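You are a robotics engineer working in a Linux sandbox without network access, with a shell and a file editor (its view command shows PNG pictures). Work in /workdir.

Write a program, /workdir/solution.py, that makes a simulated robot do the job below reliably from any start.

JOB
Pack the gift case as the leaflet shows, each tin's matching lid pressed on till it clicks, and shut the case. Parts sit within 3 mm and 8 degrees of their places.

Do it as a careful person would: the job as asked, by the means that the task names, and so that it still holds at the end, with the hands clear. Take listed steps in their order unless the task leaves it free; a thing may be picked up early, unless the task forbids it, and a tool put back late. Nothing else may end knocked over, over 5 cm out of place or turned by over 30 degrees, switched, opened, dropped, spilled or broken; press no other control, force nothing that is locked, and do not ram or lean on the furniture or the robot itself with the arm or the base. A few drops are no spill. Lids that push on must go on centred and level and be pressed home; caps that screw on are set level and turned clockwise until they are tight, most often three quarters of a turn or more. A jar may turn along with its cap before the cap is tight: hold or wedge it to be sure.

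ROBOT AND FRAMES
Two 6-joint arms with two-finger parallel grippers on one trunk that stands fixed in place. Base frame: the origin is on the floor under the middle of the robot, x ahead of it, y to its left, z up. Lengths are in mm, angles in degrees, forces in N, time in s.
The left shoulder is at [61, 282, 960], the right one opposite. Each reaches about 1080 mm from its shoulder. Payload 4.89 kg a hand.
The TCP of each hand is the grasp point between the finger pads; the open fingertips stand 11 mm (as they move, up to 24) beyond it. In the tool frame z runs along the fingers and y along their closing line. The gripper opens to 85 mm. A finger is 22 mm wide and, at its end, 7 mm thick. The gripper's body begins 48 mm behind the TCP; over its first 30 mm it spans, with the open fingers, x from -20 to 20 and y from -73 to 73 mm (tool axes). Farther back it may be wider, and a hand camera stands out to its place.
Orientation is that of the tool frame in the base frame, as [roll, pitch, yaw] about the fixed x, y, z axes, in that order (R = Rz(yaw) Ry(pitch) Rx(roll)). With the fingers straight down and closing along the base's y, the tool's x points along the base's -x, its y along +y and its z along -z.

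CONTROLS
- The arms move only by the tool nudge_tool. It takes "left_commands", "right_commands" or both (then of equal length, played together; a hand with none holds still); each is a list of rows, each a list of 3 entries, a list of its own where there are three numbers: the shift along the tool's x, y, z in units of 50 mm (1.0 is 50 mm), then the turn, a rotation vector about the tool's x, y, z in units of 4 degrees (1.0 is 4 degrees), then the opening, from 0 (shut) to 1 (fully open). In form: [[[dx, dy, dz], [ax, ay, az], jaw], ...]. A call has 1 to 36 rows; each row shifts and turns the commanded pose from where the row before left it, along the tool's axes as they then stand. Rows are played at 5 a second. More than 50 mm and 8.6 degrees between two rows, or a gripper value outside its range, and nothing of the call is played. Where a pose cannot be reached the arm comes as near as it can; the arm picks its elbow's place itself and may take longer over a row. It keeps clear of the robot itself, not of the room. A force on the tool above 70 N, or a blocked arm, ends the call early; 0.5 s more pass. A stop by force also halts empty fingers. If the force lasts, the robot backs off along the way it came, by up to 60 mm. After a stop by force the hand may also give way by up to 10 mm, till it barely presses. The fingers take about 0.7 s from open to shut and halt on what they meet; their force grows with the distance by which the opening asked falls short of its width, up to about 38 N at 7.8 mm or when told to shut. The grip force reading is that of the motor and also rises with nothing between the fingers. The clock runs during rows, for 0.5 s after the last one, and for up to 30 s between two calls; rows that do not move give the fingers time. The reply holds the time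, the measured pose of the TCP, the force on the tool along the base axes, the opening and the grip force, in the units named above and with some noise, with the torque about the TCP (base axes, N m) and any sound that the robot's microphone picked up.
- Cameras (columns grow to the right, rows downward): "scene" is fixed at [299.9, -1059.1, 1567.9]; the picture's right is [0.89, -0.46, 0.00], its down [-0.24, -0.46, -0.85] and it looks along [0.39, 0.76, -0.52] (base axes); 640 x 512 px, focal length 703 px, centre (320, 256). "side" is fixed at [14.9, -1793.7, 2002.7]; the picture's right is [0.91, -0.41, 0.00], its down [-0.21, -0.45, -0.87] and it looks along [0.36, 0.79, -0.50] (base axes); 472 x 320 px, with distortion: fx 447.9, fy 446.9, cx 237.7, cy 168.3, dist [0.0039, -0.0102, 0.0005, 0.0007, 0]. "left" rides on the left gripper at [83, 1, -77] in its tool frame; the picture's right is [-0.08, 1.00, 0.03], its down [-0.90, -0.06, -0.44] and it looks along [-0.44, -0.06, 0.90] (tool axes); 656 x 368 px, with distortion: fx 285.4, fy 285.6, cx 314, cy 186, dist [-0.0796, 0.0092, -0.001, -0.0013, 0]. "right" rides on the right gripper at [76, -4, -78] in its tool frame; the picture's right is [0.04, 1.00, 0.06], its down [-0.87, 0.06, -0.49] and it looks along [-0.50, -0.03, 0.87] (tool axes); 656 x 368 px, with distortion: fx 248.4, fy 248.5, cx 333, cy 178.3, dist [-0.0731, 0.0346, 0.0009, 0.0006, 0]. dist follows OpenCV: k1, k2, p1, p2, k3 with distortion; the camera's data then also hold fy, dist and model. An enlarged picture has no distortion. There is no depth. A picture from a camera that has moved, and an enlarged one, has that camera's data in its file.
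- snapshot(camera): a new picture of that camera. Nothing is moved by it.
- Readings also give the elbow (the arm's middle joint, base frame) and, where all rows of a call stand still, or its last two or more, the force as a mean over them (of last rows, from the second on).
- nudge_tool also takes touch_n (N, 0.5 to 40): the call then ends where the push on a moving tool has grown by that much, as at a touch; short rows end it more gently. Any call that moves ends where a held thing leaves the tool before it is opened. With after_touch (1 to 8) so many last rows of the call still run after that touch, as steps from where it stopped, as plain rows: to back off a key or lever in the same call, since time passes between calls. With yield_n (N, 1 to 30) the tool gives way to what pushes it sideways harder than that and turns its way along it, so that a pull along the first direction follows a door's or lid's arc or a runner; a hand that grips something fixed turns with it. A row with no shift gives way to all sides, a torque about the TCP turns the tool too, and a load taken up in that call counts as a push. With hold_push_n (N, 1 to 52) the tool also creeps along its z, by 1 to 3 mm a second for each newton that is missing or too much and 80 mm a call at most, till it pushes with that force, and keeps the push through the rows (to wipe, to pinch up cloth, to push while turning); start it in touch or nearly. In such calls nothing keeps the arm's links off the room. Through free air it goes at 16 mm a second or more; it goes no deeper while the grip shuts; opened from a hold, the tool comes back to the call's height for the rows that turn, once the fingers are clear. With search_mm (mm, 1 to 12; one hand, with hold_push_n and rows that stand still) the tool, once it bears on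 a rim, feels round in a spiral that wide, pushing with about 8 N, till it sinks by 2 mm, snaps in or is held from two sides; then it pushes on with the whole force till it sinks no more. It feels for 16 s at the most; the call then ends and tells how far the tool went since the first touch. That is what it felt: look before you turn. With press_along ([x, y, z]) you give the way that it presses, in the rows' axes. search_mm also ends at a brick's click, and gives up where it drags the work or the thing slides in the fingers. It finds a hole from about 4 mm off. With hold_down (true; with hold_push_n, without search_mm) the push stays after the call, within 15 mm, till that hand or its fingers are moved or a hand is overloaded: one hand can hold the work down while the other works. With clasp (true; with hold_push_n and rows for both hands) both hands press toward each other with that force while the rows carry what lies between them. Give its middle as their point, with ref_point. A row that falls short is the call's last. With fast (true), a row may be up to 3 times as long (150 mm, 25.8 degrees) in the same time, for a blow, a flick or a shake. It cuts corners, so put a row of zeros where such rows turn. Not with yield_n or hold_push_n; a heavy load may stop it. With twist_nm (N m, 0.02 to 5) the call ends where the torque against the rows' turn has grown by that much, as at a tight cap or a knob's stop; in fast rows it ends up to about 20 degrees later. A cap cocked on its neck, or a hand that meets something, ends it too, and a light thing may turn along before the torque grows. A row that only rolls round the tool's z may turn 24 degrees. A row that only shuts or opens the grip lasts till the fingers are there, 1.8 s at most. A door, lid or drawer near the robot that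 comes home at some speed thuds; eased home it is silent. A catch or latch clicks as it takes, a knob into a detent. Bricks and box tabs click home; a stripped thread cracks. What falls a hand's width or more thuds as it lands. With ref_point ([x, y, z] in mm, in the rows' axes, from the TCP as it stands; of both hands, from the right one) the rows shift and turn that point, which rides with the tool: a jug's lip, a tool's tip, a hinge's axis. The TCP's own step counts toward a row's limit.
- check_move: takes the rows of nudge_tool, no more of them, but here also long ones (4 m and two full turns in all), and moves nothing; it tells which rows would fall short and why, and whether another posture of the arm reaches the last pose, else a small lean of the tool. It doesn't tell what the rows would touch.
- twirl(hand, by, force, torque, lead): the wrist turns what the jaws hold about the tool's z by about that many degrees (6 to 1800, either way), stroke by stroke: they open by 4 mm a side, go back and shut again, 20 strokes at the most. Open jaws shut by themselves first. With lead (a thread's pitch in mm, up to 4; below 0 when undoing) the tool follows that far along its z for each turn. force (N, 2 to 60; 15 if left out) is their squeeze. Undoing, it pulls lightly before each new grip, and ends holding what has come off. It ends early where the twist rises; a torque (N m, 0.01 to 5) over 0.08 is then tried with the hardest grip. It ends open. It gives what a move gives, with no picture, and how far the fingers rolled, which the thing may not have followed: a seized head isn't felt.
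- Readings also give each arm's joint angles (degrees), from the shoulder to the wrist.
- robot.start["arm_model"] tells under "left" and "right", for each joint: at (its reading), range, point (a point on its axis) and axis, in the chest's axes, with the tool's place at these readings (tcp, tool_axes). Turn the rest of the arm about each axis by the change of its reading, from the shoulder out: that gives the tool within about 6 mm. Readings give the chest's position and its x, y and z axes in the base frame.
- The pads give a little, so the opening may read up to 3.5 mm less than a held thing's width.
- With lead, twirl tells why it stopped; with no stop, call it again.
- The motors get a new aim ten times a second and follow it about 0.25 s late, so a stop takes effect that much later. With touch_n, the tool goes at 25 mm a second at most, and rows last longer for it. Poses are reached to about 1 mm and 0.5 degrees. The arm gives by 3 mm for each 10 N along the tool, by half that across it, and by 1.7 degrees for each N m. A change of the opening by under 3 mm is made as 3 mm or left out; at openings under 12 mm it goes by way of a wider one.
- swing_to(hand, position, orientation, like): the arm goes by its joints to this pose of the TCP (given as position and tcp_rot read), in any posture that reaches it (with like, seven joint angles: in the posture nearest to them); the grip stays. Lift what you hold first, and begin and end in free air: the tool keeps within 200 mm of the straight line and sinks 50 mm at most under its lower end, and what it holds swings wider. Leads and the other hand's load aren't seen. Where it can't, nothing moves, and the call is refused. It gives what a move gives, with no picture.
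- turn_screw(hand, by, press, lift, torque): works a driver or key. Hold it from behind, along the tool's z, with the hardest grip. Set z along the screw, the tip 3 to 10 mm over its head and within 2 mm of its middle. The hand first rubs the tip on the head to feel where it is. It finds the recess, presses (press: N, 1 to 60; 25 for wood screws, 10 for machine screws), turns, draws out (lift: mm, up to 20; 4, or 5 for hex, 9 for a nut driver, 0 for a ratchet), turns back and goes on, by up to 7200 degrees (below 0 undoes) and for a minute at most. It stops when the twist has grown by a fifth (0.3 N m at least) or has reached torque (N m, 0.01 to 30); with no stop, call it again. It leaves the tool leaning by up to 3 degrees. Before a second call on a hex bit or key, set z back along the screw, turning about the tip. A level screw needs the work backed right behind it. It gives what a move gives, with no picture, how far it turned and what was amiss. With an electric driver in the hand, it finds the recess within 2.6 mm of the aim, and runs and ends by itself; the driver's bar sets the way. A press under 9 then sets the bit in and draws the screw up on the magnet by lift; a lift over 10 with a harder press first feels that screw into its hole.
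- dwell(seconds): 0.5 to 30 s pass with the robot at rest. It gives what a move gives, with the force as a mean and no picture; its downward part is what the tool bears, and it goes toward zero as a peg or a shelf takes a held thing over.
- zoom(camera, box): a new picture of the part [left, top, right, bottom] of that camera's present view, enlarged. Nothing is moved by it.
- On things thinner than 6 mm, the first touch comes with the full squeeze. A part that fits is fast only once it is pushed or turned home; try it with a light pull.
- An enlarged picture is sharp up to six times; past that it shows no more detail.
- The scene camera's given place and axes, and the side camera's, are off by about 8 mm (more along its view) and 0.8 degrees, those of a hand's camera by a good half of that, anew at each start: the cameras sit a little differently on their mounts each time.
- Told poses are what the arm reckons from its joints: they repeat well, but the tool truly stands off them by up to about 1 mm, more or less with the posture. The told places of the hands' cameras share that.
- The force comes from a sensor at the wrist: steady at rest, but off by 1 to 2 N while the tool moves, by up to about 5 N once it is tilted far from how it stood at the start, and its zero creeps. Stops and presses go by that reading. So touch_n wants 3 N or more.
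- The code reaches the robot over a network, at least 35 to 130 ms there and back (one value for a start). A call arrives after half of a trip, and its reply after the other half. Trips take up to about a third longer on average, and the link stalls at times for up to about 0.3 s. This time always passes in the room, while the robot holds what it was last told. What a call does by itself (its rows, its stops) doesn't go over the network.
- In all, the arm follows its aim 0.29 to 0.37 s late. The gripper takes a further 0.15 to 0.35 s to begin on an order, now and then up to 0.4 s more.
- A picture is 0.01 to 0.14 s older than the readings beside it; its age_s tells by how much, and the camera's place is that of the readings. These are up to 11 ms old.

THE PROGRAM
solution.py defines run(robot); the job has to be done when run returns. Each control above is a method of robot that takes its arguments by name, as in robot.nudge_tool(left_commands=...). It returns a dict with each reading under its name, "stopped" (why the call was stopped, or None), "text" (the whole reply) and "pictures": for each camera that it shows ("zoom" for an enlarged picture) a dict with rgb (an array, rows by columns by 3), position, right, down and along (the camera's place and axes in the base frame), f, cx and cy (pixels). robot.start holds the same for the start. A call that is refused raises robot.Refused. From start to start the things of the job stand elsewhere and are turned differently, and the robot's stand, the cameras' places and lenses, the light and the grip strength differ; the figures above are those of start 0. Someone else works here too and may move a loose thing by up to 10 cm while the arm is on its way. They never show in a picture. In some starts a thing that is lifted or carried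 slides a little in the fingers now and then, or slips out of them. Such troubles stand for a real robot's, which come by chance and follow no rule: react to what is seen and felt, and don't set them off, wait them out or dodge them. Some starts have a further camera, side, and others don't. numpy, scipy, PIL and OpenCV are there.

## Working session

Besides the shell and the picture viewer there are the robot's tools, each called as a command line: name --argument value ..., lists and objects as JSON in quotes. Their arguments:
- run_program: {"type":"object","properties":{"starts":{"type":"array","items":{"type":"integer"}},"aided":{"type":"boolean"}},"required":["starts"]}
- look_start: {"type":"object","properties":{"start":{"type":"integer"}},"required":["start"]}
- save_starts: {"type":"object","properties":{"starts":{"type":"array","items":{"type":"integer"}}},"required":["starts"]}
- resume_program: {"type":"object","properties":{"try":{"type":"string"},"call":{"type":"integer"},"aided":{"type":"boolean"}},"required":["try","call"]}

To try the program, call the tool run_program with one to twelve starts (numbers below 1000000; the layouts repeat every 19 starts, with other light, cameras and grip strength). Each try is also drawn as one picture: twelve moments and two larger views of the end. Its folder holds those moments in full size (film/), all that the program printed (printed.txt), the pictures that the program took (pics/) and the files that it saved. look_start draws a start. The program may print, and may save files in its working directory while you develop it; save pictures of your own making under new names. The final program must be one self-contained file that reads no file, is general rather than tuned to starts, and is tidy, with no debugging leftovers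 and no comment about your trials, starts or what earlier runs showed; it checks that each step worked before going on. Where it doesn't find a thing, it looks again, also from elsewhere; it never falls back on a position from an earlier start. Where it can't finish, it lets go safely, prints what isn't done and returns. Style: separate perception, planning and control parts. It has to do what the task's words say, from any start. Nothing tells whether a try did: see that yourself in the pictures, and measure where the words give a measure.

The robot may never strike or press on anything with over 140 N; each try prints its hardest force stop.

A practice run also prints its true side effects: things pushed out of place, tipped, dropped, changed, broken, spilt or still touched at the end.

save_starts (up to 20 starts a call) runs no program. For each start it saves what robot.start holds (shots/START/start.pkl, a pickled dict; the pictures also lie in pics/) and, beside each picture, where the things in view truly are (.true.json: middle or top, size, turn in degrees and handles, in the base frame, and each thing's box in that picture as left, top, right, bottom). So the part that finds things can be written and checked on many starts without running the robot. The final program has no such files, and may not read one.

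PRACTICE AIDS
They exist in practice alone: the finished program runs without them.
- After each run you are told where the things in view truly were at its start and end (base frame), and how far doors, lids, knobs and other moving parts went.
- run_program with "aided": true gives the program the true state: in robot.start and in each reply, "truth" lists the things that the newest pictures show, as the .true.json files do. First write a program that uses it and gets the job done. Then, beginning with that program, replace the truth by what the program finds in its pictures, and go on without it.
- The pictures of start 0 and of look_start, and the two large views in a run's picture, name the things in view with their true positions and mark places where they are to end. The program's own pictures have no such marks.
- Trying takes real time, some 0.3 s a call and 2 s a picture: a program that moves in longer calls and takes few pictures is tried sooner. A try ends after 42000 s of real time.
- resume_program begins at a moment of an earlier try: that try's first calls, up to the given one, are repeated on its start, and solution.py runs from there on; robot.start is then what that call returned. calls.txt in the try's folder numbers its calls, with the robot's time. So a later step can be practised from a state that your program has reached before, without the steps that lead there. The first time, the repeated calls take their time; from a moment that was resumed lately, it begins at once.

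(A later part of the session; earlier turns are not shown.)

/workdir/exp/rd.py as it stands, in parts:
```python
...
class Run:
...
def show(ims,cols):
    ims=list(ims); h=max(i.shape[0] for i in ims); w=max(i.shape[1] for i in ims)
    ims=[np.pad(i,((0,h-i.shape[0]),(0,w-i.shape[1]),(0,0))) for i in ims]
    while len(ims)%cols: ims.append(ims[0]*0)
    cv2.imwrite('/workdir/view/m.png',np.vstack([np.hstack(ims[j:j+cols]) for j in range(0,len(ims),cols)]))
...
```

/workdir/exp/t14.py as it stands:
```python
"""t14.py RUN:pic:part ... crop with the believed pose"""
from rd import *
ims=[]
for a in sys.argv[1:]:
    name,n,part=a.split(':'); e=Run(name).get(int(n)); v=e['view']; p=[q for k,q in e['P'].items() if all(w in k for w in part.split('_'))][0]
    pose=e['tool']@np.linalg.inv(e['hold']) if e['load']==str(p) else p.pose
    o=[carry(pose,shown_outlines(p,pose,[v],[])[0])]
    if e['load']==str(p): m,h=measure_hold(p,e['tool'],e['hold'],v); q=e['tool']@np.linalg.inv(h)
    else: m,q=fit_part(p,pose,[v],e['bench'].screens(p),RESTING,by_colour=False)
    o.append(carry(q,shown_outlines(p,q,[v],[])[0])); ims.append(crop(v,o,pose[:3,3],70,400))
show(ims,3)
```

```bash
cd /workdir && for r in 017_start19 017_start25; do grep -E "TRUE|NOPLAN" runs/$r/log.txt | sed 's/  */ /g; s/TRUE //; s/thought/~/' | tr '\n' ';'; echo; done; exp/lg 017_start19 "TAKE white lid" 22 all | cut -c1-110
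```

```text
42/14 white tin [ 0. -2. -1.] 90 ~ 90;60/22 white tin [ 0.8 -1.1 -0.9] 90 ~ 90;86/32 blue tin [-0.8 -1.4 -1. ] 90 ~ 90;123/42 yellow tin [-6.7 3.7 -0.2] 0 ~ 0;152/52 red tin [-0.4 -2.1 -1. ] 90 ~ 90;178/62 red tin [ 0.7 0.2 -1. ] 180 ~ 180;202/72 green tin [-0.4 1. -1. ] 90 ~ 90;216/79 green tin [-33.4 62. -1. ] 90 ~ 90;243/89 white lid [-13. 30. -19.4] 180 ~ 90;271/99 blue lid None None ~ 90;292/105 yellow lid None None ~ 90;310/111 red lid None None ~ 90;335/117 green lid None None ~ 0;358/123 wooden scoop None None ~ 90;378/129 wooden timer None None ~ 90;400/135 steel infuser None None ~ 90;
42/14 white tin [-0.7 1.9 0.1] 90 ~ 90;68/24 white tin [-0. 0.4 0.2] 180 ~ 180;95/34 blue tin [-0.7 -1.1 0.1] 90 ~ 90;119/44 yellow tin [-1.6 -1.7 0.1] 90 ~ 90;143/54 red tin [-1.1 0.5 0.1] 90 ~ 90;168/64 green tin [-0.6 -2.4 0.2] 90 ~ 90;196/74 white lid [-12. -1. 0.6] 95 ~ 90;225/84 blue lid [ 22. 31. -19.4] 180 ~ 90;249/94 yellow lid [0.1 1.2 0.6] 95 ~ 90;276/104 yellow lid [-0.2 0.1 0.1] 180 ~ 180;320/114 red lid None None ~ 90;341/120 green lid None None ~ 90;364/126 wooden scoop None None ~ 90;372/129 wooden timer None None ~ 0;394/135 steel infuser None None ~ 90;
222/83 TAKE white lid right [ 907.9 -161.3 743. ] [10. 30. 0.] way [ 0. 0. 59.9] to [ 890. -100. 761.4] cost 6
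223/83 r 2 [ 448.8 -479.1 1080.4] F [-0.1 -0.5 -0.8] w 64.40 
224/83 l 13 [ 449.3 480.6 1078.5] F [ 0.4 -0.2 0.2] w 85.20 
225/83 r 19 [ 904.8 -161.8 822.7] F [-0.8 -0.7 -1.2] w 64.40 
226/84 seen check_part white lid 0.73 [-0.4 -0. 0. ] [ 0. 0. -0.]
227/84 r 13 touch=6.0 [ 904.5 -162.2 763.4] F [-0.3 -0.6 -0.6] w 64.40 
228/85 seen check_part white lid 0.65 [-0.4 -0. -0.1] [ 0. 0. -0.]
229/85 r 2 [ 904.5 -162.3 763.5] F [-0.8 -0.5 -0.2] w 47.60 
230/85 r 36 [879.2 -81.4 783.5] F [ 0.5 -0.4 -0.9] w 47.60 
231/85 r 1 [879.2 -81.4 783.4] F [ 0.6 -0.4 -0.8] w 47.60 
232/86 hold white lid 0.69 [-0.1 0.2 0.3] [ 0. -0.9 -0. ]
233/86 r 5 touch=6.0 [880. -82.5 766.7] F [ 0.4 -0.6 -0.5] w 47.60 
234/86 r 2 [880. -81.6 767.1] F [ 0.4 -0.6 -1.1] w 47.60 
235/86 r 6 touch=6.0 [880. -82.3 763.3] F [ 1. -0.7 0.5] w 47.60 stop 5 (right hand): the force on t 
236/86 r 2 [879.8 -82.1 762.9] F [ 0.9 -0.7 -0.8] w 54.80 
237/86 r 5 [880.4 -81.8 820. ] F [ 0.4 -0.7 -1.2] w 54.80 
238/87 seen check_part white lid 0.12 [-5.7 6.4 0. ] [ 0.7 0. -0. ]
238/87 TROUBLE it is not where it should be
238/87 WITHDRAW
239/87 r 2 [880.4 -81.8 820. ] F [ 0.4 -0.7 -1.4] w 85.20 
240/87 r 33 [859. -86.1 984.8] F [-0.2 -0.5 -1.4] w 85.20 
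242/88 r 19 [ 876.5 -131.6 985.6] F [-0.3 -0.1 -1.2] w 85.20 
```

```bash
cd /workdir/exp && export OMP_NUM_THREADS=1; python - <<'EOF'
from rd import *
ims=[]
for name in ('017_start19','017_start25'):
    r=Run(name); E=[pickle.loads(e) for e in r.ev]; print(len(r.fs),len(E),''.join('N' if e['truth'] is None else str(min(9,len(e['truth']))) for e in E))
    z=[i for i,e in enumerate(E) if e['box']][::2]
    for i in z:
        im=cv2.imread(r.fs[i]); h,w=im.shape[:2]; im=cv2.resize(im[:,(w-h)//2:(w+h)//2],(200,200),interpolation=cv2.INTER_AREA); cv2.putText(im,'%d %s'%(i+1,E[i]['tag'][1]),(2,12),0,.4,(255,0,255),1); ims.append(im)
show(ims,8)
EOF
```

```text
143 143 99999999999999999999999999999999999999999999999999999999999999999999999999999999999999999999999900000000000000000000000000000000000000000000000
143 143 99999999999999999999999999999999999999999999999999999999999999999999999999999999999999999999999999999999999999990000000000000000000000000000000
```

View /workdir/view/m.png

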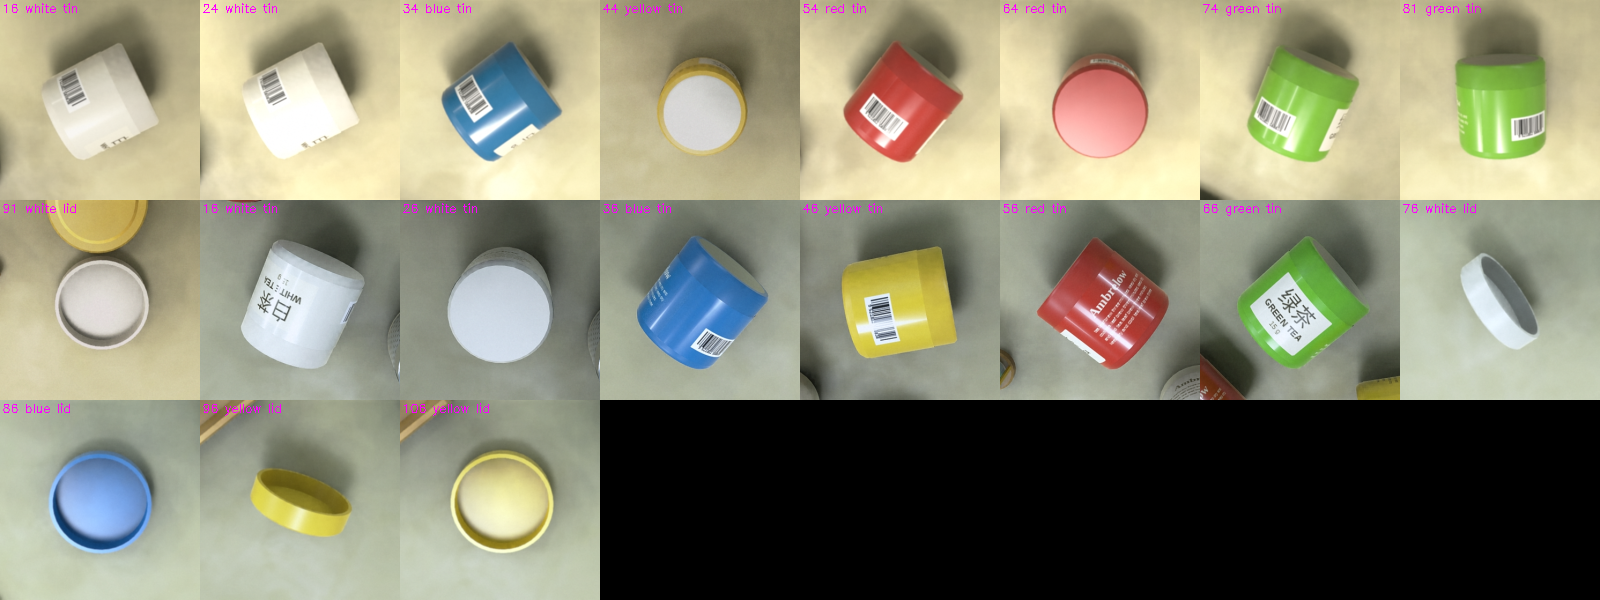

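```bash
cd /workdir/exp && export OMP_NUM_THREADS=1; python - <<'EOF'
from rd import *
ims=[]
for name,ns in (('017_start19',(95,99,105,123,129,135)),('017_start25',(114,126,135))):
    r=Run(name)
    for n in ns: im=cv2.resize(cv2.imread(r.fs[n-1]),None,fx=.6,fy=.6,interpolation=cv2.INTER_AREA); cv2.putText(im,str(n),(2,14),0,.5,(255,0,255),1); ims.append(im)
show(ims,3)
EOF
df -h /workdir /tmp | tail -2; du -sh /workdir/runs; free -m | head -2
```

```text
/dev/vda        252G  2.4G   79G   3% /
/dev/vda        252G  2.4G   79G   3% /
926M	/workdir/runs
               total        used        free      shared  buff/cache   available
Mem:            3984         392        3380          13         437        3591
```

View /workdir/view/m.png

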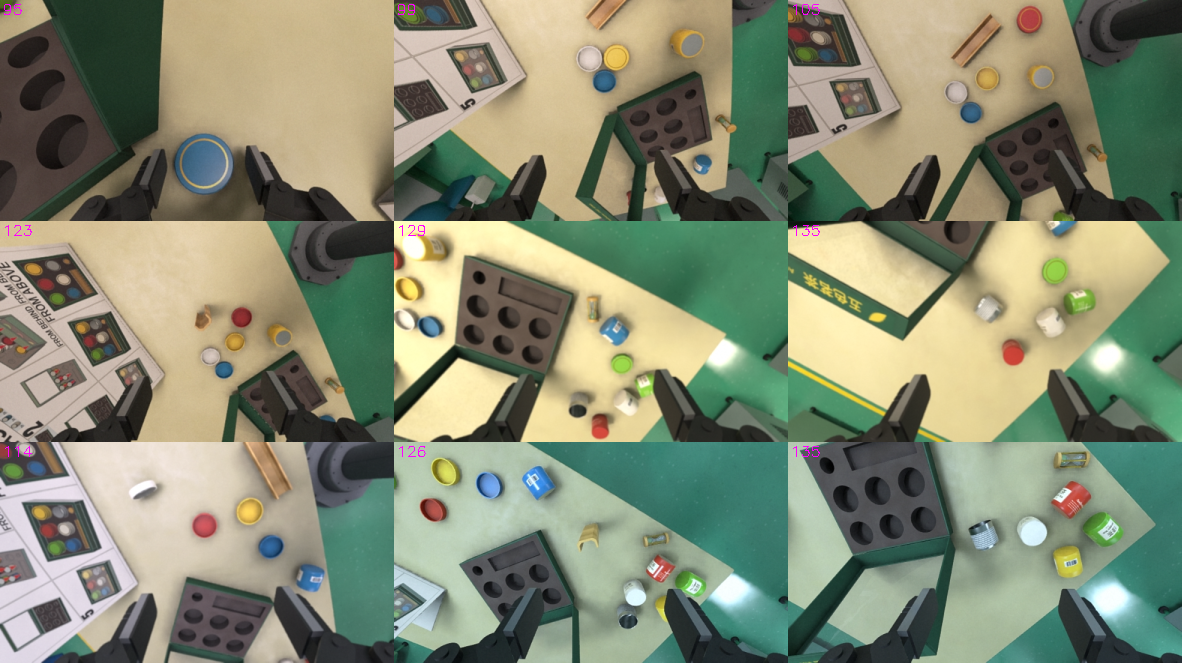

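```bash
cd /workdir && grep -B7 -m3 "TROUBLE" runs/017_start19/log.txt | cut -c1-110 | sed 's/  */ /g'; echo; grep -B6 -E "TROUBLE it does not go" runs/017_start25/log.txt | cut -c1-110| sed 's/  */ /g'; grep -B3 "TROUBLE" runs/017_start25/log.txt | tail -4 | cut -c1-110| sed 's/  */ /g'
```

```text
48/18 TAKE white tin left [832. 460. 759.] [75.7 45. 0. ] way [ 0. 0. 59.9] to [830. 460. 759.] cost 68
49/18 l 2 [848.2 477.3 884.9] F [ 0.2 -0.7 -0.6] w 60.00 
50/18 l 13 [825.4 433.8 826.8] F [0.7 0.9 0.9] w 60.00 
51/19 seen check_part white tin 0.67 [-0.8 -0.9 -0.1] [ 1. -0. -0.]
52/19 l 2 [824.4 433.7 826.6] F [0.4 1.2 0.6] w 60.00 
53/19 l 13 touch=6.0 [824.6 433. 766.7] F [0.7 1. 0.7] w 60.00 
54/20 seen check_part white tin 0.00 [-1.2 1.2 0. ] [ 0. -0. -0.]
54/20 TROUBLE it is not where it should be
--
108/40 hold yellow tin 0.65 [-0.1 0. -0.3] [-0. 0. 0.]
109/40 l 3 touch=6.0 [689.1 -61.4 772.9] F [ 0.1 -0.1 1.8] w 43.60 
110/40 l 2 [689. -60.3 773. ] F [-0.1 0. 2.2] w 43.60 
111/40 l 2 [689.1 -61.4 772.9] F [-0.1 -0.2 2.1] w 43.60 
112/40 l 2 [690.1 -60.3 772.7] F [ 0. -0.5 2.2] w 43.60 
113/40 l 6 touch=6.0 [689.1 -61.2 762.8] F [-0.1 0.1 1.9] w 43.60 
114/40 l 3 [689.3 -61.1 781.1] F [ 0.1 -0.4 1.9] w 43.60 
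114/40 TROUBLE it does not go into its place
--
202/72 TRUE green tin [-0.4 1. -1. ] 90 thought 90
203/72 l 18 [807.7 318.9 884. ] F [ 0.1 -0.4 0. ] w 85.20 
206/74 l 18 [809.9 354.5 884.2] F [ 0.3 -1.1 -0.3] w 85.20 
208/76 TAKE green tin left [791.4 338. 759. ] [-75.4 -40. 0. ] way [ 0. 0. 59.9] to [790. 340. 759.] co
209/76 l 2 [809.9 354.4 884.1] F [ 0.2 -0.9 -0.3] w 59.20 
210/76 l 24 [798.9 313.1 829.2] F [ 0.9 1.1 -0.7] w 59.20 
211/77 seen check_part green tin 0.12 [6. 1. 0.] [ 1.3 -0. -0. ]
211/77 TROUBLE it is not where it should be

304/112 l 2 [ 917.7 -107.2 763.2] F [-1.7 -0.5 -2. ] w 50.40 
305/112 l 6 touch=6.0 [ 918.1 -110.3 768. ] F [-0.9 -0.1 -1.8] w 50.40 
306/112 l 2 [ 918.1 -109.9 766.8] F [-0.9 -0.2 -2. ] w 50.40 
307/112 l 2 [ 917.5 -109. 765.2] F [-1.1 -0.1 -2. ] w 50.40 
308/112 l 2 [ 917.9 -109. 766.8] F [-0.8 -0.1 -2.5] w 50.40 
309/112 l 2 [ 917.5 -110.9 769.2] F [-1. -0.2 -2. ] w 50.40 
309/112 TROUBLE it does not go into its place
365/126 l 2 [ 671.7 213.5 1017. ] F [-1. -1.1 0.7] w 39.90 
366/126 l 11 [655.5 302.8 915.3] F [-0.1 -0.6 -1.3] w 39.90 
367/127 seen check_part wooden timer 0.07 [1.5 4.8 0. ] [0. 0. 0.]
367/127 TROUBLE it is not where it should be
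```

```bash
cd /workdir/exp && export OMP_NUM_THREADS=1; python t14.py 017_start19:20:white_tin 017_start19:77:green_tin 017_start25:127:timer 017_start19:39:yellow_tin 017_start19:40:yellow_tin 017_start19:19:white_tin; ./lg 017_start19 "TAKE yellow tin" 8 | cut -c1-100
```

```text
92/36 TAKE yellow tin left [694.2 -19.9 758.8] [-20. 30. 0.] way [ 0. 0. 60.1] to [710. -40. 759.] c
95/37 seen check_part yellow tin 0.72 [ 0.2 0.1 -0.2] [ 0. 0. -0.]
98/38 seen check_part yellow tin 0.65 [ 0.6 -0. 0.2] [ 0. 0. -0.]
101/39 hold yellow tin 0.66 [-5.2 -0.1 4.2] [-0. 0.1 0. ]
108/40 hold yellow tin 0.65 [-0.1 0. -0.3] [-0. 0. 0.]
114/40 TROUBLE it does not go into its place
114/40 WITHDRAW
123/42 TRUE yellow tin [-6.7 3.7 -0.2] 0 thought 0
```

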